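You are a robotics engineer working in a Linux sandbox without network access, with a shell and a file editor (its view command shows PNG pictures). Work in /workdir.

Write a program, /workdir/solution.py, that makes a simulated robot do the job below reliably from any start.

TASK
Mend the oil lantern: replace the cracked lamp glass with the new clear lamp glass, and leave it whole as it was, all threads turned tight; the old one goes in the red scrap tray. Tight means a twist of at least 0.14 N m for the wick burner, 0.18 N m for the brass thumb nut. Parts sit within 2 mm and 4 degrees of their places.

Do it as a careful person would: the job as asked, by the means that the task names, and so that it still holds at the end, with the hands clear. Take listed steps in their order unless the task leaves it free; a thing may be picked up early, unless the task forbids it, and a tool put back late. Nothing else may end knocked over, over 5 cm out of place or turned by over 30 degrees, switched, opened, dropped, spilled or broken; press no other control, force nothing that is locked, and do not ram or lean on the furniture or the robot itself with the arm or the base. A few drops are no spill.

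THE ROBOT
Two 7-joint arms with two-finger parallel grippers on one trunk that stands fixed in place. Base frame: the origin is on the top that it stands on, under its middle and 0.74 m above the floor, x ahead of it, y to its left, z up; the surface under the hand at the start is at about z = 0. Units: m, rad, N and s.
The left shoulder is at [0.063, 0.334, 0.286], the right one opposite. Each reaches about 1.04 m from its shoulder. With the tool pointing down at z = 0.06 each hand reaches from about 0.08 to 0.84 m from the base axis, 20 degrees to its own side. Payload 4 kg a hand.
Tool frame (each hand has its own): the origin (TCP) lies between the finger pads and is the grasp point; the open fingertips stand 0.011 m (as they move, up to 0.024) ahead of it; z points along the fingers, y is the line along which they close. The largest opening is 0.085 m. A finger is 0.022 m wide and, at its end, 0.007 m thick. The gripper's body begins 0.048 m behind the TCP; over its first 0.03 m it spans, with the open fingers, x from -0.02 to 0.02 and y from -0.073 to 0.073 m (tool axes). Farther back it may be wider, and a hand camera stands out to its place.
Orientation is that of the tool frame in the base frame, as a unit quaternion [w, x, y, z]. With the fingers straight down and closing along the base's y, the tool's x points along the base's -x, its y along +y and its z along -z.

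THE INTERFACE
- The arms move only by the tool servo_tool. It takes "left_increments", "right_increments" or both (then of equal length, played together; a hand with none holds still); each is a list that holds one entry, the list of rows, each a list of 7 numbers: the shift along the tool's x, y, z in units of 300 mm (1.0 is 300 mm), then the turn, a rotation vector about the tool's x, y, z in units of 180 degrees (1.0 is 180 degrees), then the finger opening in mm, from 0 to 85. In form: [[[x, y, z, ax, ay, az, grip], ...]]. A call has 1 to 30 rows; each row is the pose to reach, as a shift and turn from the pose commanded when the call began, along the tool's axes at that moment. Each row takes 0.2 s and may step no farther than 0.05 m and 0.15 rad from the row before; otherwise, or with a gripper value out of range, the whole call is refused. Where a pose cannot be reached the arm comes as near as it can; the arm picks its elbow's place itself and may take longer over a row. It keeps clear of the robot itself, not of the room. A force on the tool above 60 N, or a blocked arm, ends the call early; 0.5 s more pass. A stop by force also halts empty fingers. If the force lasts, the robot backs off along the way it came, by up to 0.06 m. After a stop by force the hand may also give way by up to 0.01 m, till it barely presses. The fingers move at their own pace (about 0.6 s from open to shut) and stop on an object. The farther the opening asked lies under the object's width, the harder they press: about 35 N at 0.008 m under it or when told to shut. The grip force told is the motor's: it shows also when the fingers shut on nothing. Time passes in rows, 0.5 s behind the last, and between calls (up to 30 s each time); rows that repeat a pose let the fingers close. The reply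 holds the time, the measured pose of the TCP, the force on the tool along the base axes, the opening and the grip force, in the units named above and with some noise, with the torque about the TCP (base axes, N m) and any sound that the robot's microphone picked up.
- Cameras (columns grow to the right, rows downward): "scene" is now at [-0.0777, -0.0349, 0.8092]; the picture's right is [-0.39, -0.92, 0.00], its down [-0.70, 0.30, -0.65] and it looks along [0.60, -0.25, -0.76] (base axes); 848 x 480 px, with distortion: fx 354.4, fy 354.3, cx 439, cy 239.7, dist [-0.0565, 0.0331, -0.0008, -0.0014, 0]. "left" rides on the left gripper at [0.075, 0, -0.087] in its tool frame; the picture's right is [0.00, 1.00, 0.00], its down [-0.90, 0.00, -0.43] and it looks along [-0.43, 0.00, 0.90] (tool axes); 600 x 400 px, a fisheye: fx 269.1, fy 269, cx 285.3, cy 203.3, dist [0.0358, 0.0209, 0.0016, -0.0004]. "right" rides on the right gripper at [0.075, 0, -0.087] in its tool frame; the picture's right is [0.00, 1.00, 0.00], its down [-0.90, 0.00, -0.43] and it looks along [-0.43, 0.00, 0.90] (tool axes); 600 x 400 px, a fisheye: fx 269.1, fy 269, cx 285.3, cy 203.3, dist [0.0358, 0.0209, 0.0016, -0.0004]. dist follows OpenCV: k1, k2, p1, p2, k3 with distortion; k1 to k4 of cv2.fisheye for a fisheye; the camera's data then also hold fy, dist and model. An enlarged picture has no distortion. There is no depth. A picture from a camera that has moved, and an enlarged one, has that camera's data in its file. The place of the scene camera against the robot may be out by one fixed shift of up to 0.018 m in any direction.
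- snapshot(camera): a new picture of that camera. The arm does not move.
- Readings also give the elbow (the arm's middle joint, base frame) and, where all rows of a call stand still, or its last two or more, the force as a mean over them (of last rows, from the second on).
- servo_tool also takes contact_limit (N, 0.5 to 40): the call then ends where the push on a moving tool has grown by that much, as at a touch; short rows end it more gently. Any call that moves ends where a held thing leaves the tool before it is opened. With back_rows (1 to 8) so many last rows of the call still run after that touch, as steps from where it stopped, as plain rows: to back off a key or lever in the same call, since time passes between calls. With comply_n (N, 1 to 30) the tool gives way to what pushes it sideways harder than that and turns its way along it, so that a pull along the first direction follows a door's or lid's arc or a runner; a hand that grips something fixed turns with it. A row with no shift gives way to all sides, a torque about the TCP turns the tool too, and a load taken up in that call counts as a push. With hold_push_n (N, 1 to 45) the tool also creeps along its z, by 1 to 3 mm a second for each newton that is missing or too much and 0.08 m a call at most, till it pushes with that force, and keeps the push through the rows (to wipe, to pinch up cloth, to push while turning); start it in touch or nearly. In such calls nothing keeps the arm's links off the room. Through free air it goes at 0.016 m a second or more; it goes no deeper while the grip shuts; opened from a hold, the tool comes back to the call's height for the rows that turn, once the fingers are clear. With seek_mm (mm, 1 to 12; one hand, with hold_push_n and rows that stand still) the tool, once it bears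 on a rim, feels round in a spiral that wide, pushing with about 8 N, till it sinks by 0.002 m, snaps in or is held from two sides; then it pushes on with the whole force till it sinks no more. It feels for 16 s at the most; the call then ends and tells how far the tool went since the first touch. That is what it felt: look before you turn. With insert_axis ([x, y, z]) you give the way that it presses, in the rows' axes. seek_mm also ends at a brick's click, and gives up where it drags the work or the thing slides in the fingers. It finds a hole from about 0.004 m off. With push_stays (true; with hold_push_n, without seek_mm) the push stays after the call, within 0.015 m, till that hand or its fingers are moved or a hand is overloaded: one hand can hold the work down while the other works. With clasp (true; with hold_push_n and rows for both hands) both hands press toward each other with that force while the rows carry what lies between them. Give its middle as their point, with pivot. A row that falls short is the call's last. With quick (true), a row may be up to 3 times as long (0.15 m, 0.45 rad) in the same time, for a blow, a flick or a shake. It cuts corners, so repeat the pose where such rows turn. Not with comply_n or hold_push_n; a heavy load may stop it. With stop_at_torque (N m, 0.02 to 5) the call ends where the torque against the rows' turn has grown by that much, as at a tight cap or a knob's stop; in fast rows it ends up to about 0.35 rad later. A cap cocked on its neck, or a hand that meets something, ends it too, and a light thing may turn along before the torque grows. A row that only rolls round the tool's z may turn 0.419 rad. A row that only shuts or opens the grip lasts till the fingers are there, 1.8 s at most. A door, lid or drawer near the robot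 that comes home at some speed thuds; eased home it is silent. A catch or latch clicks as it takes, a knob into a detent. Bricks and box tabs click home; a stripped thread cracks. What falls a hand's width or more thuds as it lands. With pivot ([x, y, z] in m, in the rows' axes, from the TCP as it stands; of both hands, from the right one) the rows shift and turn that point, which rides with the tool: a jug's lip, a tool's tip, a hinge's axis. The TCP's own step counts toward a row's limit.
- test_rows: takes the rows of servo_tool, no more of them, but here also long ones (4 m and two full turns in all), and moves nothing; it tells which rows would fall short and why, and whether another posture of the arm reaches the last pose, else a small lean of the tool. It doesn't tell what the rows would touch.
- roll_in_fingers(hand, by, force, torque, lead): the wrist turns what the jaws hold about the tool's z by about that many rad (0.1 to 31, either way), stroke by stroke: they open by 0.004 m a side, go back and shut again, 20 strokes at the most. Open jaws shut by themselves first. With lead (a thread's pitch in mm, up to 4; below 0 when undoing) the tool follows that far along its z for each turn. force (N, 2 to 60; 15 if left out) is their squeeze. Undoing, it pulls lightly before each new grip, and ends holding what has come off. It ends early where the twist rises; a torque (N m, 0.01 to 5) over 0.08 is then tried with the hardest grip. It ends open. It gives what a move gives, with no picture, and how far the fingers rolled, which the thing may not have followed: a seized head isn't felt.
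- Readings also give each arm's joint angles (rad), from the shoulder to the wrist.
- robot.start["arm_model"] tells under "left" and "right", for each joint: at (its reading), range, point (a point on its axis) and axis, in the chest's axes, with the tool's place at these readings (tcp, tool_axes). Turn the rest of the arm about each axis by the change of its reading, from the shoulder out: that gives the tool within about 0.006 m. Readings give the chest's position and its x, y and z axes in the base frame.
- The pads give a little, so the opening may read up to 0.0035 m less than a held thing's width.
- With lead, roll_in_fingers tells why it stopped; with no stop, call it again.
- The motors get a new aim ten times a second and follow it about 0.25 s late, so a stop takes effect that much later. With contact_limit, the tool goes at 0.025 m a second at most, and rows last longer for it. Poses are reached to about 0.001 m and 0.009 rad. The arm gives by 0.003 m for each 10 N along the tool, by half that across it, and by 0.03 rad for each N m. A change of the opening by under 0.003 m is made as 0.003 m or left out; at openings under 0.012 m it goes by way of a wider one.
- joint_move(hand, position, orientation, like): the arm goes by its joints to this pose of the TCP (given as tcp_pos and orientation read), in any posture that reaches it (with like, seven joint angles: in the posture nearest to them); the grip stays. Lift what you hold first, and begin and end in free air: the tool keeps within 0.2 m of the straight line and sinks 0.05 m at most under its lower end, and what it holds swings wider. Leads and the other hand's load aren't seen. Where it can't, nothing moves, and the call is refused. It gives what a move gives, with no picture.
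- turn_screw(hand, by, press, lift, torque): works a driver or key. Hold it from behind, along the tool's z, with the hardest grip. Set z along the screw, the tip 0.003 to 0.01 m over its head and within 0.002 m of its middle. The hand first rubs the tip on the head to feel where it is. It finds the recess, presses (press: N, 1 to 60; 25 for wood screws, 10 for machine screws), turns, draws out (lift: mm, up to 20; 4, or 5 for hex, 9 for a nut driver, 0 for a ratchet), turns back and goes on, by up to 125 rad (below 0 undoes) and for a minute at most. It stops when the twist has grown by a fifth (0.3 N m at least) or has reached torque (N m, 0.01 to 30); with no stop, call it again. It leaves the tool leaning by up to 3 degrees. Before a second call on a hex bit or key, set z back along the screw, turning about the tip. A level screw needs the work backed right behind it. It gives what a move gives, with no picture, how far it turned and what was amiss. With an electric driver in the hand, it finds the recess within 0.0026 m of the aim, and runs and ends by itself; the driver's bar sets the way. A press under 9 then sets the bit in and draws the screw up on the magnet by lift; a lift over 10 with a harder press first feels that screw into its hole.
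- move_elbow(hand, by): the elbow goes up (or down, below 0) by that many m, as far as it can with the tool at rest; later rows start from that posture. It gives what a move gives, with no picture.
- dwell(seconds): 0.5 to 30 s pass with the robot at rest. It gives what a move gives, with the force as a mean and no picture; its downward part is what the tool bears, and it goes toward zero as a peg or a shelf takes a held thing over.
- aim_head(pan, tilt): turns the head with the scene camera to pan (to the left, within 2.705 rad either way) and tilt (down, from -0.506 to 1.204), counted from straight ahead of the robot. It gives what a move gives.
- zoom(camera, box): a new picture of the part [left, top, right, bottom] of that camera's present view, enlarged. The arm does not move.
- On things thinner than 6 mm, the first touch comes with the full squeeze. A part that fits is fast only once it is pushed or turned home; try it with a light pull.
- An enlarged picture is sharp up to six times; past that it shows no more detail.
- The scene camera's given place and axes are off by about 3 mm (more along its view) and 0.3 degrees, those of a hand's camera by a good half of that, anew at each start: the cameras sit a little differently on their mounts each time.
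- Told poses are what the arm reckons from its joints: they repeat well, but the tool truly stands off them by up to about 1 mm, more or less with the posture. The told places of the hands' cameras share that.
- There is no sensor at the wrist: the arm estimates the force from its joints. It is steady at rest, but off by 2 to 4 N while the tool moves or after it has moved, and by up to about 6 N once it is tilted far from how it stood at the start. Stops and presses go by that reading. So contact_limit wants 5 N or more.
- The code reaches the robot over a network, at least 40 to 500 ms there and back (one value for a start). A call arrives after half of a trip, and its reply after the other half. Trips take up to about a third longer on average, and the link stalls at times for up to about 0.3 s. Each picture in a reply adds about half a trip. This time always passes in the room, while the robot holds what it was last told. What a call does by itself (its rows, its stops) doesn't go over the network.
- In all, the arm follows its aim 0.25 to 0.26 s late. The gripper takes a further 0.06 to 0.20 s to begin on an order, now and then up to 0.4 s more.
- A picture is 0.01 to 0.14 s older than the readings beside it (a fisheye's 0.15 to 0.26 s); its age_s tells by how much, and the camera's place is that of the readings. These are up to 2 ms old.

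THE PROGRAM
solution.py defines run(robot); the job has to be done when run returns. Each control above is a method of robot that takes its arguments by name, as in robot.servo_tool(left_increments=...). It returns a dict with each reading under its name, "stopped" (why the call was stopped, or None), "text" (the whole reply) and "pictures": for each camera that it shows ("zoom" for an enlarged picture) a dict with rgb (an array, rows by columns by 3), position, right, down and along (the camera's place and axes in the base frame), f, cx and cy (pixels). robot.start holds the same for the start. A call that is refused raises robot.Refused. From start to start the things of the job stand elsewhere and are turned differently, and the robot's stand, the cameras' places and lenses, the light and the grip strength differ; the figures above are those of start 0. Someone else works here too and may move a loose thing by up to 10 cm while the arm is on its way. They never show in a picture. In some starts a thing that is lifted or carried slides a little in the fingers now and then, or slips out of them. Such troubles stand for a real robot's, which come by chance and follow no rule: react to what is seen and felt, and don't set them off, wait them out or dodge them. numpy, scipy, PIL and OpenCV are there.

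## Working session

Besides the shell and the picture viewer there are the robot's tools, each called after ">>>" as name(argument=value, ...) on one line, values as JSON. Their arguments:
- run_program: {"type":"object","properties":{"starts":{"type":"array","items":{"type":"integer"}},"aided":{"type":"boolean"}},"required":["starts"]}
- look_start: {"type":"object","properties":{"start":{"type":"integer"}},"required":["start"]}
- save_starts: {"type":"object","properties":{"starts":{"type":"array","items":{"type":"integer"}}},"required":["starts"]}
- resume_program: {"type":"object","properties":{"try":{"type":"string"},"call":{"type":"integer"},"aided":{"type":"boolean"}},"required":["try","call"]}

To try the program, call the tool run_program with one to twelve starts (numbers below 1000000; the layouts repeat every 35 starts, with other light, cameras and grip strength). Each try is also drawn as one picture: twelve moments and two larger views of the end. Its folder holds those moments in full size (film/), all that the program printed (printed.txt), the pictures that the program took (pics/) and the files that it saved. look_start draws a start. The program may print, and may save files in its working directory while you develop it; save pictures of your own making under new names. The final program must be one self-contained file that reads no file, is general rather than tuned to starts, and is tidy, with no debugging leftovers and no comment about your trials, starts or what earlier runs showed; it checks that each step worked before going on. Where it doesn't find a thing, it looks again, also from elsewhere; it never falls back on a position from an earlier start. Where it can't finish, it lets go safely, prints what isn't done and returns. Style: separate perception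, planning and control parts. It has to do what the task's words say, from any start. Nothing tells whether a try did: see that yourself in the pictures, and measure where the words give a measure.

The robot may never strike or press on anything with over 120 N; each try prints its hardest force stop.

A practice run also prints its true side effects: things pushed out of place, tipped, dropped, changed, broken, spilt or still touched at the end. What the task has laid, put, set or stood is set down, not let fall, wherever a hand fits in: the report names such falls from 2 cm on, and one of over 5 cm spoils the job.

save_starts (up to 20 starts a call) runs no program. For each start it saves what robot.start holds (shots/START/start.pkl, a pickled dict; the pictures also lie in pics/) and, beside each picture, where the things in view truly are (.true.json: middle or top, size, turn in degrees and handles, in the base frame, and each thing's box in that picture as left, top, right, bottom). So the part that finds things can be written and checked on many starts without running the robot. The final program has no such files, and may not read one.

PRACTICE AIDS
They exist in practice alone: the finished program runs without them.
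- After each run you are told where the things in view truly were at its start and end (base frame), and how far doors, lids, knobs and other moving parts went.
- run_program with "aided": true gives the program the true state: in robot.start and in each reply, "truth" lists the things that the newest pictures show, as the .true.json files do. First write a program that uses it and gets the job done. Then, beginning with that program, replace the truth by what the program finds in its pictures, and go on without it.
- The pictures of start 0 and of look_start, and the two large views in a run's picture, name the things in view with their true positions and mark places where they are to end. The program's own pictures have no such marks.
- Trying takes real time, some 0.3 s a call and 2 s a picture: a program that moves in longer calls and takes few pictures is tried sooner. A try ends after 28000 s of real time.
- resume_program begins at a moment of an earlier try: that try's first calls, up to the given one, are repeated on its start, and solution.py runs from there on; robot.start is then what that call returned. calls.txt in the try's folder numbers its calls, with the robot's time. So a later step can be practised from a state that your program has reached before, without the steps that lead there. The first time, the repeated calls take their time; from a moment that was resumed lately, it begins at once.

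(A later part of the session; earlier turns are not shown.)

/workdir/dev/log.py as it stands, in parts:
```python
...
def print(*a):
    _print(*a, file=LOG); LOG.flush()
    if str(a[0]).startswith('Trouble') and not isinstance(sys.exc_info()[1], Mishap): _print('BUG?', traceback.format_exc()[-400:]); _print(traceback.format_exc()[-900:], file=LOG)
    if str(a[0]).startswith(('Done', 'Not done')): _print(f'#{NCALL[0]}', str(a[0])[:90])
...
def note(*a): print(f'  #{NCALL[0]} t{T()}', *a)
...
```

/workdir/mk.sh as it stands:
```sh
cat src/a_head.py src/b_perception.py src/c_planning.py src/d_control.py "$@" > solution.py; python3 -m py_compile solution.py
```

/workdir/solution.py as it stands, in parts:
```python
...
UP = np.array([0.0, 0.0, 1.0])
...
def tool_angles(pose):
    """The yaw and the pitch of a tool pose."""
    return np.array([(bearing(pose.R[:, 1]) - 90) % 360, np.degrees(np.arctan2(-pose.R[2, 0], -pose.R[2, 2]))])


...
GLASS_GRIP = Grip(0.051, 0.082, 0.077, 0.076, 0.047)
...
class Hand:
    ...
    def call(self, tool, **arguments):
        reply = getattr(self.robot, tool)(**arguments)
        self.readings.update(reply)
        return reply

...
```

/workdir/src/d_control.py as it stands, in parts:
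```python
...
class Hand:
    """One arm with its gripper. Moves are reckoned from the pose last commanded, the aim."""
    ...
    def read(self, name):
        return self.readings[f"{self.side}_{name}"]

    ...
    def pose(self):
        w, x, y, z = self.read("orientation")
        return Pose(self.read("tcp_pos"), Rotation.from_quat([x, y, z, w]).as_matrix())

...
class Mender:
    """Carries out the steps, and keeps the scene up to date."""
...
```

>>> run_program(starts=[75,76,77,78,79,80,81,82,84,85,86,87], aided=false)

```text
start 75: the program ran to its end; ended at 987 s after 505 calls; force stops 0; side effects: none; picture: runs/021_start75/film.png
truly, at the start (base frame, m): clear lamp glass middle [0.341, -0.047, 0.045], turned -131.0 degrees; lantern hood middle [0.559, -0.262, 0.149], turned 135.0 degrees; brass thumb nut middle [0.593, -0.296, 0.147], turned 135.0 degrees; brass thumb nut middle [0.524, -0.227, 0.147], turned 135.0 degrees; cracked lamp glass middle [0.559, -0.262, 0.081], turned 135.0 degrees; red scrap tray top [0.707, -0.382, 0.004], turned 135.0 degrees; notched end panel middle [0.258, 0.039, 0.092], turned 135.0 degrees; lantern leaflet middle [0.465, -0.458, 0.133], turned 136.0 degrees; notched end panel middle [0.216, -0.003, 0.092], turned 135.0 degrees; clear wide panel middle [0.173, -0.046, 0.092], turned 135.0 degrees; clear wide panel middle [0.131, -0.088, 0.092], turned 135.0 degrees
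truly, at the end (base frame, m): clear lamp glass middle [0.557, -0.261, 0.081], turned 159.0 degrees; lantern hood middle [0.558, -0.262, 0.149], turned 133.0 degrees; wick burner middle [0.557, -0.262, 0.052], turned 133.0 degrees; brass thumb nut middle [0.59, -0.298, 0.147], turned 77.0 degrees; brass thumb nut middle [0.524, -0.226, 0.147], turned 179.0 degrees; cracked lamp glass middle [0.706, -0.381, 0.049], turned -135.0 degrees; red scrap tray top [0.707, -0.382, 0.004], turned 135.0 degrees; lantern leaflet middle [0.465, -0.458, 0.133], turned 136.0 degrees; lantern tank middle [0.557, -0.262, 0.071], turned 133.0 degrees; red scrap tray middle [0.707, -0.382, 0.015], turned 135.0 degrees; notched end panel middle [0.258, 0.039, 0.092], turned 135.0 degrees
Done: the lantern is mended, and the cracked glass is in the scrap tray.

start 76: the program ran to its end; ended at 898 s after 512 calls; force stops 0; side effects: none; picture: runs/021_start76/film.png
truly, at the start (base frame, m): clear lamp glass middle [0.477, -0.174, 0.045], turned -89.0 degrees; lantern hood middle [0.559, -0.262, 0.149], turned 135.0 degrees; brass thumb nut middle [0.593, -0.296, 0.147], turned 135.0 degrees; brass thumb nut middle [0.524, -0.227, 0.147], turned 135.0 degrees; cracked lamp glass middle [0.559, -0.262, 0.081], turned 135.0 degrees; red scrap tray top [0.707, -0.382, 0.004], turned 135.0 degrees; lantern leaflet middle [0.435, -0.441, 0.133], turned 127.0 degrees; lantern tank middle [0.559, -0.262, 0.071], turned 135.0 degrees; notched end panel middle [0.258, 0.039, 0.092], turned 135.0 degrees; notched end panel middle [0.216, -0.003, 0.092], turned 135.0 degrees; clear wide panel middle [0.173, -0.046, 0.092], turned 135.0 degrees
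truly, at the end (base frame, m): clear lamp glass middle [0.557, -0.262, 0.081], turned -113.0 degrees; lantern hood middle [0.558, -0.262, 0.149], turned 134.0 degrees; wick burner middle [0.557, -0.262, 0.052], turned 134.0 degrees; brass thumb nut middle [0.591, -0.298, 0.147], turned 99.0 degrees; brass thumb nut middle [0.523, -0.227, 0.147], turned -21.0 degrees; cracked lamp glass middle [0.706, -0.382, 0.049], turned -135.0 degrees; red scrap tray top [0.707, -0.382, 0.004], turned 135.0 degrees; lantern leaflet middle [0.435, -0.441, 0.133], turned 127.0 degrees; lantern tank middle [0.557, -0.262, 0.071], turned 134.0 degrees; red scrap tray middle [0.707, -0.382, 0.015], turned 135.0 degrees; notched end panel middle [0.258, 0.039, 0.092], turned 135.0 degrees
Done: the lantern is mended, and the cracked glass is in the scrap tray.

start 77: the program ran to its end; ended at 1058 s after 587 calls; force stops 0; side effects: none; picture: runs/021_start77/film.png
truly, at the start (base frame, m): clear lamp glass middle [0.466, -0.164, 0.045], turned 121.0 degrees; lantern hood middle [0.559, -0.262, 0.149], turned 135.0 degrees; brass thumb nut middle [0.593, -0.296, 0.147], turned 135.0 degrees; brass thumb nut middle [0.524, -0.227, 0.147], turned 135.0 degrees; cracked lamp glass middle [0.559, -0.262, 0.081], turned 135.0 degrees; red scrap tray top [0.707, -0.382, 0.004], turned 135.0 degrees; lantern leaflet middle [0.395, -0.515, 0.133], turned 126.0 degrees; notched end panel middle [0.258, 0.039, 0.092], turned 135.0 degrees; notched end panel middle [0.216, -0.003, 0.092], turned 135.0 degrees; lantern tank middle [0.559, -0.262, 0.071], turned 135.0 degrees; clear wide panel middle [0.173, -0.046, 0.092], turned 135.0 degrees
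truly, at the end (base frame, m): clear lamp glass middle [0.554, -0.26, 0.081], turned 73.0 degrees; lantern hood middle [0.555, -0.261, 0.149], turned 130.0 degrees; wick burner middle [0.554, -0.261, 0.052], turned 131.0 degrees; brass thumb nut middle [0.586, -0.298, 0.147], turned 138.0 degrees; brass thumb nut middle [0.522, -0.224, 0.147], turned 121.0 degrees; cracked lamp glass middle [0.706, -0.381, 0.049], turned -135.0 degrees; red scrap tray top [0.707, -0.382, 0.004], turned 135.0 degrees; lantern tank middle [0.554, -0.261, 0.071], turned 131.0 degrees; lantern leaflet middle [0.395, -0.515, 0.133], turned 126.0 degrees; red scrap tray middle [0.707, -0.382, 0.015], turned 135.0 degrees; notched end panel middle [0.258, 0.039, 0.092], turned 135.0 degrees
Done: the lantern is mended, and the cracked glass is in the scrap tray.

start 78: the program ran to its end; ended at 911 s after 538 calls; force stops 0; side effects: none; picture: runs/021_start78/film.png
truly, at the start (base frame, m): clear lamp glass middle [0.4, -0.069, 0.045], turned 16.0 degrees; lantern hood middle [0.559, -0.262, 0.149], turned 135.0 degrees; brass thumb nut middle [0.593, -0.296, 0.147], turned 135.0 degrees; brass thumb nut middle [0.524, -0.227, 0.147], turned 135.0 degrees; cracked lamp glass middle [0.559, -0.262, 0.081], turned 135.0 degrees; red scrap tray top [0.707, -0.382, 0.004], turned 135.0 degrees; lantern leaflet middle [0.46, -0.506, 0.133], turned 143.0 degrees; notched end panel middle [0.258, 0.039, 0.092], turned 135.0 degrees; notched end panel middle [0.216, -0.003, 0.092], turned 135.0 degrees; lantern tank middle [0.559, -0.262, 0.071], turned 135.0 degrees; clear wide panel middle [0.173, -0.046, 0.092], turned 135.0 degrees
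truly, at the end (base frame, m): clear lamp glass middle [0.557, -0.26, 0.081], turned -51.0 degrees; lantern hood middle [0.557, -0.26, 0.149], turned 131.0 degrees; wick burner middle [0.556, -0.26, 0.052], turned 132.0 degrees; brass thumb nut middle [0.589, -0.297, 0.147], turned 121.0 degrees; brass thumb nut middle [0.524, -0.224, 0.147], turned 56.0 degrees; cracked lamp glass middle [0.707, -0.382, 0.049], turned -135.0 degrees; red scrap tray top [0.707, -0.382, 0.004], turned 135.0 degrees; lantern tank middle [0.556, -0.26, 0.071], turned 132.0 degrees; lantern leaflet middle [0.46, -0.506, 0.133], turned 143.0 degrees; red scrap tray middle [0.707, -0.382, 0.015], turned 135.0 degrees; notched end panel middle [0.258, 0.039, 0.092], turned 135.0 degrees
Trouble: the fingers met something
Trouble: the right arm was stopped: stopped in row 3 (right hand): the held thing left the tool; the commanded pose is now the measured one
Done: the lantern is mended, and the cracked glass is in the scrap tray.

start 79: the program ran to its end; ended at 862 s after 461 calls; force stops 0; side effects: none; picture: runs/021_start79/film.png
truly, at the start (base frame, m): clear lamp glass middle [0.506, -0.126, 0.045], turned -166.0 degrees; lantern hood middle [0.559, -0.262, 0.149], turned 135.0 degrees; brass thumb nut middle [0.593, -0.296, 0.147], turned 135.0 degrees; brass thumb nut middle [0.524, -0.227, 0.147], turned 135.0 degrees; cracked lamp glass middle [0.559, -0.262, 0.081], turned 135.0 degrees; red scrap tray top [0.707, -0.382, 0.004], turned 135.0 degrees; lantern tank middle [0.559, -0.262, 0.071], turned 135.0 degrees; notched end panel middle [0.258, 0.039, 0.092], turned 135.0 degrees; lantern leaflet middle [0.443, -0.497, 0.133], turned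 133.0 degrees; notched end panel middle [0.216, -0.003, 0.092], turned 135.0 degrees; clear wide panel middle [0.173, -0.046, 0.092], turned 135.0 degrees; clear wide panel middle [0.131, -0.088, 0.092], turned 135.0 degrees
truly, at the end (base frame, m): clear lamp glass middle [0.558, -0.26, 0.081], turned 123.0 degrees; lantern hood middle [0.558, -0.26, 0.149], turned 131.0 degrees; wick burner middle [0.557, -0.26, 0.052], turned 131.0 degrees; brass thumb nut middle [0.589, -0.297, 0.147], turned 59.0 degrees; brass thumb nut middle [0.524, -0.224, 0.147], turned 100.0 degrees; cracked lamp glass middle [0.705, -0.382, 0.049], turned -135.0 degrees; red scrap tray top [0.707, -0.382, 0.004], turned 135.0 degrees; lantern tank middle [0.557, -0.26, 0.071], turned 131.0 degrees; lantern leaflet middle [0.443, -0.497, 0.133], turned 133.0 degrees; red scrap tray middle [0.707, -0.382, 0.015], turned 135.0 degrees; notched end panel middle [0.258, 0.039, 0.092], turned 135.0 degrees
Done: the lantern is mended, and the cracked glass is in the scrap tray.

start 80: the program ran to its end; ended at 982 s after 459 calls; force stops 0; side effects: none; picture: runs/021_start80/film.png
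truly, at the start (base frame, m): clear lamp glass middle [0.49, -0.121, 0.045], turned 91.0 degrees; lantern hood middle [0.559, -0.262, 0.149], turned 135.0 degrees; brass thumb nut middle [0.593, -0.296, 0.147], turned 135.0 degrees; brass thumb nut middle [0.524, -0.227, 0.147], turned 135.0 degrees; cracked lamp glass middle [0.559, -0.262, 0.081], turned 135.0 degrees; red scrap tray top [0.707, -0.382, 0.004], turned 135.0 degrees; lantern leaflet middle [0.422, -0.46, 0.133], turned 149.0 degrees; notched end panel middle [0.258, 0.039, 0.092], turned 135.0 degrees; notched end panel middle [0.216, -0.003, 0.092], turned 135.0 degrees; lantern tank middle [0.559, -0.262, 0.071], turned 135.0 degrees; clear wide panel middle [0.173, -0.046, 0.092], turned 135.0 degrees
truly, at the end (base frame, m): clear lamp glass middle [0.559, -0.263, 0.081], turned 24.0 degrees; lantern hood middle [0.559, -0.263, 0.149], turned 134.0 degrees; wick burner middle [0.559, -0.262, 0.052], turned 135.0 degrees; brass thumb nut middle [0.593, -0.297, 0.147], turned 71.0 degrees; brass thumb nut middle [0.524, -0.228, 0.147], turned 116.0 degrees; cracked lamp glass middle [0.706, -0.382, 0.049], turned -135.0 degrees; red scrap tray top [0.707, -0.382, 0.004], turned 135.0 degrees; lantern leaflet middle [0.422, -0.46, 0.133], turned 149.0 degrees; lantern tank middle [0.559, -0.262, 0.071], turned 135.0 degrees; red scrap tray middle [0.707, -0.382, 0.015], turned 135.0 degrees; notched end panel middle [0.258, 0.039, 0.092], turned 135.0 degrees
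Done: the lantern is mended, and the cracked glass is in the scrap tray.

start 81: the program ran to its end; ended at 1038 s after 588 calls; force stops 0; side effects: none; picture: runs/021_start81/film.png
truly, at the start (base frame, m): clear lamp glass middle [0.516, -0.167, 0.045], turned -26.0 degrees; lantern hood middle [0.594, -0.297, 0.149], turned 135.0 degrees; brass thumb nut middle [0.629, -0.332, 0.147], turned 135.0 degrees; brass thumb nut middle [0.559, -0.262, 0.147], turned 135.0 degrees; cracked lamp glass middle [0.594, -0.297, 0.081], turned 135.0 degrees; red scrap tray top [0.743, -0.417, 0.004], turned 135.0 degrees; lantern leaflet middle [0.461, -0.442, 0.133], turned 133.0 degrees; notched end panel middle [0.293, 0.004, 0.092], turned 135.0 degrees; lantern tank middle [0.594, -0.297, 0.071], turned 135.0 degrees; notched end panel middle [0.251, -0.039, 0.092], turned 135.0 degrees; clear wide panel middle [0.209, -0.081, 0.092], turned 135.0 degrees; clear wide panel middle [0.166, -0.124, 0.092], turned 135.0 degrees; grooved post middle [0.162, 0.067, 0.104], turned 135.0 degrees
truly, at the end (base frame, m): clear lamp glass middle [0.594, -0.297, 0.081], turned -72.0 degrees; lantern hood middle [0.594, -0.297, 0.149], turned 133.0 degrees; wick burner middle [0.594, -0.297, 0.052], turned 134.0 degrees; brass thumb nut middle [0.628, -0.333, 0.147], turned 103.0 degrees; brass thumb nut middle [0.56, -0.262, 0.147], turned 144.0 degrees; cracked lamp glass middle [0.741, -0.418, 0.049], turned -135.0 degrees; red scrap tray top [0.743, -0.417, 0.004], turned 135.0 degrees; lantern leaflet middle [0.461, -0.442, 0.133], turned 133.0 degrees; lantern tank middle [0.594, -0.297, 0.071], turned 134.0 degrees; red scrap tray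 middle [0.743, -0.417, 0.015], turned 135.0 degrees; notched end panel middle [0.293, 0.004, 0.092], turned 135.0 degrees
Trouble: the right arm was stopped: stopped in row 6 (right hand): the held thing left the tool; the commanded pose is now the measured one
Done: the lantern is mended, and the cracked glass is in the scrap tray.

start 82: the program ran to its end; ended at 928 s after 452 calls; force stops 0; side effects: none; picture: runs/021_start82/film.png
truly, at the start (base frame, m): clear lamp glass middle [0.43, -0.112, 0.045], turned -41.0 degrees; lantern hood middle [0.559, -0.262, 0.149], turned 135.0 degrees; brass thumb nut middle [0.593, -0.296, 0.147], turned 135.0 degrees; brass thumb nut middle [0.524, -0.227, 0.147], turned 135.0 degrees; cracked lamp glass middle [0.559, -0.262, 0.081], turned 135.0 degrees; red scrap tray top [0.707, -0.382, 0.004], turned 135.0 degrees; lantern leaflet middle [0.483, -0.477, 0.133], turned 126.0 degrees; notched end panel middle [0.258, 0.039, 0.092], turned 135.0 degrees; lantern tank middle [0.559, -0.262, 0.071], turned 135.0 degrees; notched end panel middle [0.216, -0.003, 0.092], turned 135.0 degrees; clear wide panel middle [0.173, -0.046, 0.092], turned 135.0 degrees
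truly, at the end (base frame, m): clear lamp glass middle [0.557, -0.262, 0.081], turned -109.0 degrees; lantern hood middle [0.558, -0.262, 0.149], turned 134.0 degrees; wick burner middle [0.557, -0.263, 0.052], turned 134.0 degrees; brass thumb nut middle [0.591, -0.298, 0.147], turned 134.0 degrees; brass thumb nut middle [0.523, -0.227, 0.147], turned -171.0 degrees; cracked lamp glass middle [0.706, -0.38, 0.049], turned -135.0 degrees; red scrap tray top [0.707, -0.382, 0.004], turned 135.0 degrees; lantern leaflet middle [0.483, -0.477, 0.133], turned 126.0 degrees; lantern tank middle [0.557, -0.263, 0.071], turned 134.0 degrees; red scrap tray middle [0.707, -0.382, 0.015], turned 135.0 degrees; notched end panel middle [0.258, 0.039, 0.092], turned 135.0 degrees
Done: the lantern is mended, and the cracked glass is in the scrap tray.

start 84: the program ran to its end; ended at 534 s after 272 calls; force stops 0; side effects: none; picture: runs/021_start84/film.png
truly, at the start (base frame, m): clear lamp glass middle [0.464, -0.123, 0.045], turned 84.0 degrees; lantern hood middle [0.559, -0.262, 0.149], turned 135.0 degrees; brass thumb nut middle [0.593, -0.296, 0.147], turned 135.0 degrees; brass thumb nut middle [0.524, -0.227, 0.147], turned 135.0 degrees; cracked lamp glass middle [0.559, -0.262, 0.081], turned 135.0 degrees; red scrap tray top [0.707, -0.382, 0.004], turned 135.0 degrees; lantern leaflet middle [0.375, -0.365, 0.133], turned 129.0 degrees; notched end panel middle [0.258, 0.039, 0.092], turned 135.0 degrees; lantern tank middle [0.559, -0.262, 0.071], turned 135.0 degrees; notched end panel middle [0.216, -0.004, 0.092], turned 135.0 degrees; clear wide panel middle [0.173, -0.046, 0.092], turned 135.0 degrees
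truly, at the end (base frame, m): clear lamp glass middle [0.464, -0.123, 0.045], turned 84.0 degrees; lantern hood middle [0.38, -0.015, 0.029], turned 114.0 degrees; wick burner middle [0.56, -0.261, 0.052], turned 135.0 degrees; brass thumb nut middle [0.385, -0.106, 0.018], turned -152.0 degrees; brass thumb nut middle [0.65, -0.476, 0.018], turned -121.0 degrees; cracked lamp glass middle [0.579, -0.355, 0.045], turned -135.0 degrees; red scrap tray top [0.703, -0.381, 0.004], turned 135.0 degrees; lantern leaflet middle [0.375, -0.365, 0.133], turned 129.0 degrees; lantern tank middle [0.56, -0.261, 0.071], turned 135.0 degrees; red scrap tray middle [0.703, -0.381, 0.015], turned 135.0 degrees; notched end panel middle [0.258, 0.039, 0.092], turned 135.0 degrees
Trouble: the cracked glass did not come to rest
Trouble: the cracked glass did not come to rest
Trouble: the cracked glass did not come to rest
Trouble: the cracked glass did not come to rest
Trouble: the cracked glass did not come to rest
Trouble: the cracked glass did not come to rest
Trouble: the cracked glass did not come to rest
Trouble: the cracked glass did not come to rest
Not done: the cracked glass is not in the scrap tray; the clear glass is not fitted; the hood is not fitted; the wick burner is not known to be tight; the thumb nuts are not both tight; the lantern has not passed its last check.

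start 85: the program ran to its end; ended at 867 s after 501 calls; force stops 0; side effects: none; picture: runs/021_start85/film.png
truly, at the start (base frame, m): clear lamp glass middle [0.469, -0.154, 0.045], turned -66.0 degrees; lantern hood middle [0.559, -0.262, 0.149], turned 135.0 degrees; brass thumb nut middle [0.593, -0.296, 0.147], turned 135.0 degrees; brass thumb nut middle [0.524, -0.227, 0.147], turned 135.0 degrees; cracked lamp glass middle [0.559, -0.262, 0.081], turned 135.0 degrees; red scrap tray top [0.707, -0.382, 0.004], turned 135.0 degrees; lantern leaflet middle [0.373, -0.364, 0.133], turned 135.0 degrees; notched end panel middle [0.258, 0.039, 0.092], turned 135.0 degrees; lantern tank middle [0.559, -0.262, 0.071], turned 135.0 degrees; notched end panel middle [0.216, -0.003, 0.092], turned 135.0 degrees; red scrap tray middle [0.707, -0.382, 0.015], turned 135.0 degrees; clear wide panel middle [0.173, -0.046, 0.092], turned 135.0 degrees
truly, at the end (base frame, m): clear lamp glass middle [0.557, -0.261, 0.081], turned -113.0 degrees; lantern hood middle [0.558, -0.261, 0.149], turned 133.0 degrees; wick burner middle [0.557, -0.262, 0.052], turned 133.0 degrees; brass thumb nut middle [0.59, -0.298, 0.147], turned 54.0 degrees; brass thumb nut middle [0.524, -0.226, 0.147], turned 125.0 degrees; cracked lamp glass middle [0.707, -0.382, 0.049], turned -135.0 degrees; red scrap tray top [0.707, -0.382, 0.004], turned 135.0 degrees; lantern leaflet middle [0.373, -0.364, 0.133], turned 135.0 degrees; lantern tank middle [0.557, -0.262, 0.071], turned 133.0 degrees; red scrap tray middle [0.707, -0.382, 0.015], turned 135.0 degrees; notched end panel middle [0.258, 0.039, 0.092], turned 135.0 degrees
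Trouble: the hood is not in the fingers
Done: the lantern is mended, and the cracked glass is in the scrap tray.

start 86: the program ran to its end; ended at 900 s after 512 calls; force stops 0; side effects: none; picture: runs/021_start86/film.png
truly, at the start (base frame, m): clear lamp glass middle [0.391, -0.115, 0.045], turned 11.0 degrees; lantern hood middle [0.559, -0.262, 0.149], turned 135.0 degrees; brass thumb nut middle [0.593, -0.296, 0.147], turned 135.0 degrees; brass thumb nut middle [0.524, -0.227, 0.147], turned 135.0 degrees; cracked lamp glass middle [0.559, -0.262, 0.081], turned 135.0 degrees; red scrap tray top [0.707, -0.382, 0.004], turned 135.0 degrees; lantern leaflet middle [0.414, -0.426, 0.133], turned 136.0 degrees; notched end panel middle [0.258, 0.039, 0.092], turned 135.0 degrees; notched end panel middle [0.216, -0.004, 0.092], turned 135.0 degrees; lantern tank middle [0.559, -0.262, 0.071], turned 135.0 degrees; clear wide panel middle [0.173, -0.046, 0.092], turned 135.0 degrees; red scrap tray middle [0.707, -0.382, 0.015], turned 135.0 degrees
truly, at the end (base frame, m): clear lamp glass middle [0.554, -0.261, 0.081], turned -59.0 degrees; lantern hood middle [0.555, -0.26, 0.149], turned 132.0 degrees; wick burner middle [0.554, -0.261, 0.052], turned 132.0 degrees; brass thumb nut middle [0.587, -0.297, 0.147], turned 125.0 degrees; brass thumb nut middle [0.522, -0.224, 0.147], turned 135.0 degrees; cracked lamp glass middle [0.706, -0.381, 0.049], turned -135.0 degrees; red scrap tray top [0.707, -0.382, 0.004], turned 135.0 degrees; lantern leaflet middle [0.414, -0.426, 0.133], turned 136.0 degrees; lantern tank middle [0.554, -0.261, 0.071], turned 132.0 degrees; red scrap tray middle [0.707, -0.382, 0.015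], turned 135.0 degrees; notched end panel middle [0.258, 0.039, 0.092], turned 135.0 degrees
Done: the lantern is mended, and the cracked glass is in the scrap tray.

start 87: the program ran to its end; ended at 1057 s after 499 calls; force stops 0; side effects: none; picture: runs/021_start87/film.png
truly, at the start (base frame, m): clear lamp glass middle [0.617, -0.159, 0.045], turned -179.0 degrees; lantern hood middle [0.559, -0.262, 0.149], turned 135.0 degrees; brass thumb nut middle [0.593, -0.296, 0.147], turned 135.0 degrees; brass thumb nut middle [0.524, -0.227, 0.147], turned 135.0 degrees; cracked lamp glass middle [0.559, -0.262, 0.081], turned 135.0 degrees; red scrap tray top [0.707, -0.382, 0.004], turned 135.0 degrees; notched end panel middle [0.258, 0.039, 0.092], turned 135.0 degrees; notched end panel middle [0.216, -0.003, 0.092], turned 135.0 degrees; lantern leaflet middle [0.47, -0.5, 0.133], turned 140.0 degrees; clear wide panel middle [0.173, -0.046, 0.092], turned 135.0 degrees; grooved post middle [0.127, 0.103, 0.104], turned 135.0 degrees; clear wide panel middle [0.131, -0.088, 0.092], turned 135.0 degrees
truly, at the end (base frame, m): clear lamp glass middle [0.556, -0.261, 0.081], turned 111.0 degrees; lantern hood middle [0.556, -0.262, 0.149], turned 132.0 degrees; wick burner middle [0.557, -0.261, 0.052], turned 133.0 degrees; brass thumb nut middle [0.59, -0.297, 0.147], turned -76.0 degrees; brass thumb nut middle [0.523, -0.225, 0.147], turned 49.0 degrees; cracked lamp glass middle [0.706, -0.38, 0.049], turned -135.0 degrees; red scrap tray top [0.707, -0.382, 0.004], turned 135.0 degrees; lantern tank middle [0.557, -0.261, 0.071], turned 133.0 degrees; lantern leaflet middle [0.47, -0.5, 0.133], turned 140.0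 degrees; red scrap tray middle [0.707, -0.382, 0.015], turned 135.0 degrees; notched end panel middle [0.258, 0.039, 0.092], turned 135.0 degrees
Done: the lantern is mended, and the cracked glass is in the scrap tray.
```

```bash
cd /workdir && cp -r src old/v6 && cp solution.py old/solution_021.py && ls runs/021_start84 runs/021_start84/pics | head -120 | tr '\n' ' '; cat runs/021_start84/printed.txt | head; sed -n 135,185p runs/021_start84/calls.txt | awk '{printf "%s:%s:%s ", $1,$2,$4}'
```

```text
runs/021_start84: calls.txt film film.png pics printed.txt solution.py  runs/021_start84/pics: 000_left.json 000_left.png 000_right.json 000_right.png 000_scene.json 000_scene.png 008_right.json 008_right.png 011_zoom.json 011_zoom.png 013_zoom.json 013_zoom.png 016_zoom.json 016_zoom.png 019_right.json 019_right.png 020_zoom.json 020_zoom.png 021_zoom.json 021_zoom.png 025_right.json 025_right.png 028_right.json 028_right.png 034_zoom.json 034_zoom.png 084_right.json 084_right.png 086_zoom.json 086_zoom.png 094_zoom.json 094_zoom.png 139_right.json 139_right.png 141_zoom.json 141_zoom.png 149_zoom.json 149_zoom.png 159_right.json 159_right.png 160_zoom.json 160_zoom.png 161_zoom.json 161_zoom.png 163_zoom.json 163_zoom.png 165_zoom.json 165_zoom.png 177_zoom.json 177_zoom.png 189_right.json 189_right.png 191_zoom.json 191_zoom.png 198_right.json 198_right.png 204_right.json 204_right.png 206_zoom.json 206_zoom.png 213_right.json 213_right.png 219_right.json 219_right.png 221_zoom.json 221_zoom.png 228_right.json 228_right.png 234_right.json 234_right.png 236_zoom.json 236_zoom.png 243_right.json 243_right.png 249_right.json 249_right.png 251_zoom.json 251_zoom.png 258_right.json 258_right.png 264_right.json 264_right.png 266_zoom.json 266_zoom.png 273_right.json 273_right.png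 278_right.json 278_right.png 281_zoom.json 281_zoom.png 288_right.json 288_right.png 293_right.json 293_right.png 295_zoom.json 295_zoom.png 304_right.json 304_right.png 305_zoom.json 305_zoom.png 307_zoom.json 307_zoom.png Trouble: the cracked glass did not come to rest
Trouble: the cracked glass did not come to rest
Trouble: the cracked glass did not come to rest
Trouble: the cracked glass did not come to rest
Trouble: the cracked glass did not come to rest
Trouble: the cracked glass did not come to rest
Trouble: the cracked glass did not come to rest
Trouble: the cracked glass did not come to rest
Not done: the cracked glass is not in the scrap tray; the clear glass is not fitted; the hood is not fitted; the wick burner is not known to be tight; the thumb nuts are not both tight; the lantern has not passed its last check.
135:314.9:servo_tool 136:316.0:servo_tool 137:317.4:servo_tool 138:318.8:servo_tool 139:319.8:servo_tool 140:321.1:servo_tool 141:324.5:servo_tool 142:325.9:servo_tool 143:328.4:servo_tool 144:328.5:zoom 145:330.0:servo_tool 146:331.0:servo_tool 147:332.0:servo_tool 148:334.1:servo_tool 149:335.8:servo_tool 150:337.8:servo_tool 151:337.9:test_rows 152:339.1:servo_tool 153:344.8:servo_tool 154:345.8:servo_tool 155:345.9:snapshot 156:347.1:servo_tool 157:347.1:zoom 158:348.4:servo_tool 159:349.6:servo_tool 160:354.8:servo_tool 161:354.8:test_rows 162:355.8:servo_tool 163:358.6:servo_tool 164:358.7:snapshot 165:359.0:test_rows 166:362.0:servo_tool 167:367.6:servo_tool 168:368.6:servo_tool 169:368.7:snapshot 170:369.8:servo_tool 171:369.9:zoom 172:371.2:servo_tool 173:372.4:servo_tool 174:377.6:servo_tool 175:377.7:test_rows 176:378.7:servo_tool 177:381.5:servo_tool 178:381.6:snapshot 179:381.9:test_rows 180:384.9:servo_tool 181:390.6:servo_tool 182:391.6:servo_tool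 183:391.7:snapshot 184:392.8:servo_tool 185:392.9:zoom 
```

View /workdir/runs/021_start84/film.png

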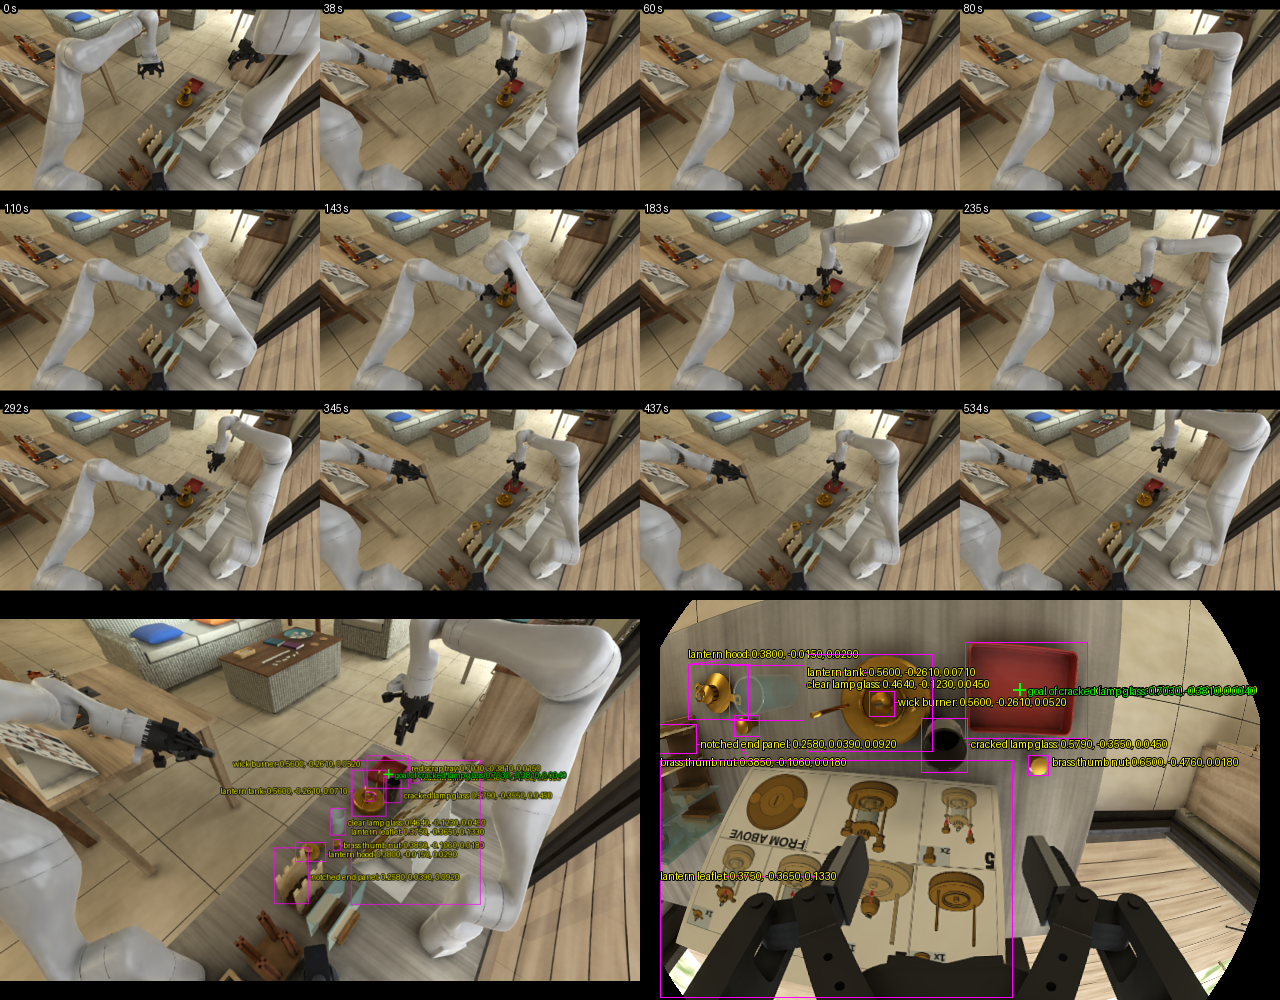

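```bash
cd /workdir && python3 - <<'E'
import cv2,numpy as np,json
d='runs/021_start84/pics/'
ims=[cv2.resize(cv2.imread(d+n+'.png'),(600,400)) if 'right' in n else cv2.copyMakeBorder(cv2.resize(cv2.imread(d+n+'.png'),(400,400)),0,0,100,100,0) for n in ('019_right','020_zoom','189_right','191_zoom','198_right','206_zoom')]
cv2.imwrite('v/m.png',np.vstack([np.hstack(ims[i:i+2]) for i in (0,2,4)]))
for n in ('189_right','191_zoom','198_right','204_right','206_zoom'):
    j=json.load(open(d+n+'.json')); print(n,{k:np.round(j[k],3).tolist() for k in ('position','right','along')})
E
```

```text
189_right {'position': [0.761, -0.327, 0.216], 'right': [0.703, -0.711, 0.003], 'along': [-0.305, -0.306, -0.902]}
191_zoom {'position': [0.761, -0.327, 0.213], 'right': [0.703, -0.711, 0.004], 'along': [-0.305, -0.307, -0.902]}
198_right {'position': [0.592, -0.231, 0.468], 'right': [0.717, -0.697, -0.004], 'along': [-0.301, -0.304, -0.904]}
204_right {'position': [0.76, -0.325, 0.216], 'right': [0.712, -0.702, -0.002], 'along': [-0.302, -0.303, -0.904]}
206_zoom {'position': [0.76, -0.325, 0.213], 'right': [0.712, -0.702, -0.002], 'along': [-0.302, -0.303, -0.904]}
```

View /workdir/v/m.png

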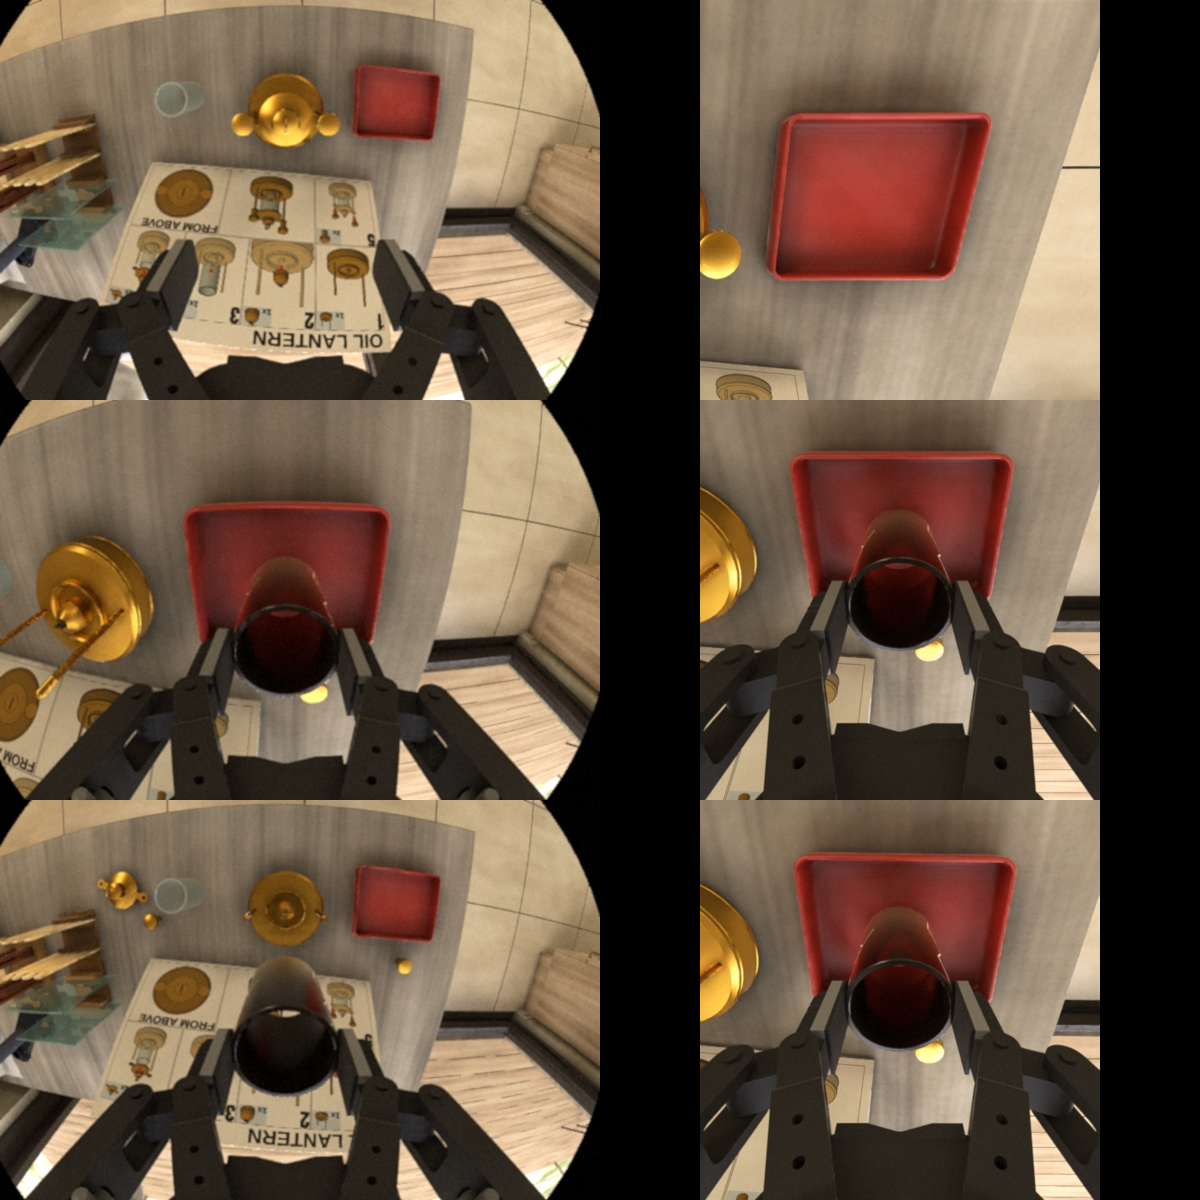

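```bash
cd /workdir && cat > dev/x84.py <<'E'

_feel = Hand.feel
def feel(self, way, limit=7, step=0.005):
    z0 = self.pose.p[2]; f0 = self.read('ft_force')
    r = _feel(self, way, limit, step)
    note('feel', self.side, f'{z0*1000:.1f} -> {self.pose.p[2]*1000:.1f}', r, f0, self.read('ft_force'), 'el', self.read('elbow'), self.read('joint angles'))
    return r
Hand.feel = feel
MOST_SETBACKS = 3
def tighten_burner(self, _): raise SystemExit
Mender.tighten_burner = tighten_burner
_run = run
def run(robot):
    try: _run(robot)
    except SystemExit: print('Done: scrapped')
E
sh mk.sh dev/log.py dev/x84.py
```

```text
(no output)
```

>>> run_program(starts=[84], aided=true)

```text
start 84: the program ran to its end; ended at 362 s after 165 calls; force stops 0; side effects: none; picture: runs/022_start84/film.png
truly, at the start (base frame, m): clear lamp glass middle [0.464, -0.123, 0.045], turned 84.0 degrees; lantern hood middle [0.559, -0.262, 0.149], turned 135.0 degrees; brass thumb nut middle [0.593, -0.296, 0.147], turned 135.0 degrees; brass thumb nut middle [0.524, -0.227, 0.147], turned 135.0 degrees; cracked lamp glass middle [0.559, -0.262, 0.081], turned 135.0 degrees; red scrap tray top [0.707, -0.382, 0.004], turned 135.0 degrees; lantern leaflet middle [0.375, -0.365, 0.133], turned 129.0 degrees; notched end panel middle [0.258, 0.039, 0.092], turned 135.0 degrees; lantern tank middle [0.559, -0.262, 0.071], turned 135.0 degrees; notched end panel middle [0.216, -0.004, 0.092], turned 135.0 degrees; clear wide panel middle [0.173, -0.046, 0.092], turned 135.0 degrees
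truly, at the end (base frame, m): clear lamp glass middle [0.464, -0.123, 0.045], turned 84.0 degrees; lantern hood middle [0.381, -0.015, 0.029], turned 111.0 degrees; wick burner middle [0.557, -0.262, 0.052], turned 134.0 degrees; brass thumb nut middle [0.386, -0.105, 0.018], turned -148.0 degrees; brass thumb nut middle [0.649, -0.481, 0.018], turned -124.0 degrees; cracked lamp glass middle [0.706, -0.381, 0.049], turned -135.0 degrees; red scrap tray top [0.707, -0.382, 0.004], turned 135.0 degrees; red scrap tray middle [0.707, -0.382, 0.015], turned 135.0 degrees; lantern tank middle [0.557, -0.262, 0.071], turned 134.0 degrees; lantern leaflet middle [0.375, -0.365, 0.133], turned 129.0 degrees; notched end panel middle [0.258, 0.039, 0.092], turned 135.0 degrees
#165 Done: scrapped
```

```bash
cd /workdir && tail -14 runs/022_start84/log.txt | cut -c1-260; sh mk.sh; cat >> solution.py <<'E'

def run(robot):
    np.set_printoptions(precision=4, suppress=True)
    r = dict(robot.start); h = Hand(robot, 'right', r); h.gape = GLASS_GRIP.squeeze
    def show(tag): print(tag, h.pose.p, tool_angles(h.pose), h.read('ft_force'), h.read('opening'), h.read('grip_force'), h.read('elbow'), h.read('joint angles'), r['stopped'])
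    show('start'); print([ (t['name'], t.get('centre'), t.get('tilt')) for t in (r['truth'].get('things', r['truth']) if isinstance(r['truth'], dict) else r['truth']) if 'cracked' in t['name'] or 'tray' in t['name']])
    h.feel(-0.035 * UP); show('feel'); print(r['text'][-600:])
    h.call('dwell', seconds=0.5); show('dwell')
    h.feel(-0.02 * UP); show('feel')
    h.call('snapshot', camera='right'); print([ (t['name'], t.get('centre'), t.get('tilt')) for t in (r['truth'].get('things', r['truth']) if isinstance(r['truth'], dict) else r['truth']) if 'cracked' in t['name'] or 'tray' in t['name']])
E
```

```text
  #132 t312 examine scrap tray [ 706. -381.] t0 m0.41 s0.39 true t0 err 1.1
  #134 t316 inhand hood [ 0.1 -0.  14.4] sw -0.3 y111 F 44.0 true [-0.4  0.5 15.4] 0 111.0
  #136 t320 right z43.4 contact | []
  #136 t320 feel right 63.8 -> 43.4 True [1.5, -1.2, -0.6] [-0.6, -1.2, 0.1] el [0.3921, -0.2699, 0.538] [0.204, 0.941, -0.946, 1.815, 0.965, 0.925, -1.211]
#138 t324 == take off cracked glass
  #145 t335 lantern [ 556.9 -261.5] 134.4 true [0.557, -0.262] 134.0 0
  #149 t340 feel right 151.5 -> 117.3 False [0.3, -1.3, -1.6] [-0.7, -0.8, -1.2] el [0.343, -0.436, 0.579] [-0.335, 0.812, -0.819, 1.569, 0.651, 1.049, -1.457]
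  #151 t344 feel right 117.4 -> 137.8 False [-1.2, -0.9, -1.2] [-1.2, -2.3, -3.4] el [0.3339, -0.435, 0.5879] [-0.34, 0.782, -0.831, 1.546, 0.621, 1.091, -1.436]
#151 t344 == scrap cracked glass
  #158 t353 inhand cracked glass [ 0.2 -0.2 36.4] sw 0.1 y45 F 17.5 true [ 0.6  0.2 35.8] 0 45.0
  #160 t356 right z85.1 contact | []
  #160 t356 feel right 104.6 -> 85.1 True [0.9, -0.1, 0.0] [-0.1, -0.7, -1.0] el [0.4171, -0.495, 0.4359] [-0.41, 1.218, -1.063, 0.911, 0.979, 1.422, 0.419]
#165 t361 == tighten burner lantern
Done: scrapped
```

>>> resume_program(try="021_start84", call=158, aided=true)

```text
start 84: the program ran to its end; ended at 352 s after 4 calls; force stops 0; side effects: ln glass old is still touched; picture: runs/023_start84/film.png
truly, at the start (base frame, m): clear lamp glass middle [0.464, -0.123, 0.045], turned 84.0 degrees; lantern hood middle [0.559, -0.262, 0.149], turned 135.0 degrees; brass thumb nut middle [0.593, -0.296, 0.147], turned 135.0 degrees; brass thumb nut middle [0.524, -0.227, 0.147], turned 135.0 degrees; cracked lamp glass middle [0.559, -0.262, 0.081], turned 135.0 degrees; red scrap tray top [0.707, -0.382, 0.004], turned 135.0 degrees; lantern leaflet middle [0.375, -0.365, 0.133], turned 129.0 degrees; notched end panel middle [0.258, 0.039, 0.092], turned 135.0 degrees; lantern tank middle [0.559, -0.262, 0.071], turned 135.0 degrees; notched end panel middle [0.216, -0.004, 0.092], turned 135.0 degrees; clear wide panel middle [0.173, -0.046, 0.092], turned 135.0 degrees
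truly, at the end (base frame, m): clear lamp glass middle [0.464, -0.123, 0.045], turned 84.0 degrees; lantern hood middle [0.38, -0.015, 0.029], turned 114.0 degrees; wick burner middle [0.56, -0.261, 0.052], turned 135.0 degrees; brass thumb nut middle [0.385, -0.106, 0.018], turned -152.0 degrees; brass thumb nut middle [0.65, -0.476, 0.018], turned -121.0 degrees; cracked lamp glass middle [0.706, -0.381, 0.05], turned -135.0 degrees; red scrap tray top [0.707, -0.382, 0.004], turned 135.0 degrees; red scrap tray middle [0.707, -0.382, 0.015], turned 135.0 degrees; lantern tank middle [0.56, -0.261, 0.071], turned 135.0 degrees; lantern leaflet middle [0.375, -0.365, 0.133], turned 129.0 degrees; notched end panel middle [0.258, 0.039, 0.092], turned 135.0 degrees
start [ 0.7073 -0.3816  0.1065] [224.7729   0.0873] [-1.1, -1.7, -1.5] 0.0508 21.1 [0.411, -0.4762, 0.4651] [-0.374, 1.141, -0.909, 0.89, 0.82, 1.398, 0.482] None
[('cracked lamp glass', [0.705, -0.383, 0.05], 3), ('red scrap tray', None, None), ('red scrap tray', [0.707, -0.382, 0.015], 0)]
feel [ 0.7075 -0.3818  0.1062] [224.7731  -0.1309] [-0.5, -0.9, -2.1] 0.0508 21.6 [0.4122, -0.476, 0.464] [-0.374, 1.145, -0.904, 0.878, 0.806, 1.401, 0.496] stopped in row 3 (right hand): the force on the tool changed by as much as was asked; the commanded pose now lies on the row's line, as far along as the tool got
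925, 0.381, 0.0]
right_ft_force: [-0.5, -0.9, -2.1]
right_moment: [0.14, -0.24, 0.08]
right_opening: 0.0508
right_grip_force: 21.6
right_joint angles: [-0.374, 1.145, -0.904, 0.878, 0.806, 1.401, 0.496]
right_elbow: [0.4122, -0.476, 0.464]
right joints allow a turn about the tool's z of: [4.014, -2.618]
chest position: [0.0, 0.0002, 0.2858]
chest axes: [[1.0, 0.0, 0.0], [0.0, 1.0, 0.0], [0.0, 0.0, 1.0]]
head pan, tilt: [-0.155, 0.864]
stopped in row 3 (right hand): the force on the tool changed by as much as was asked; the commanded pose now lies on the row's line, as far along as the tool got
dwell [ 0.7075 -0.3821  0.1061] [224.7731  -0.1309] [-0.3, -0.9, -2.0] 0.0508 21.1 [0.4119, -0.4771, 0.4639] [-0.375, 1.145, -0.904, 0.878, 0.805, 1.401, 0.496] None
feel [ 0.7075 -0.3802  0.1061] [224.7727  -0.0187] [-0.2, -1.8, -0.8] 0.0508 21.1 [0.4111, -0.4751, 0.4669] [-0.37, 1.138, -0.897, 0.892, 0.808, 1.389, 0.485] stopped in row 3 (right hand): the force on the tool changed by as much as was asked; the commanded pose now lies on the row's line, as far along as the tool got
[('cracked lamp glass', [0.706, -0.381, 0.05], 2), ('red scrap tray', None, None), ('red scrap tray', [0.707, -0.382, 0.015], 0)]
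```

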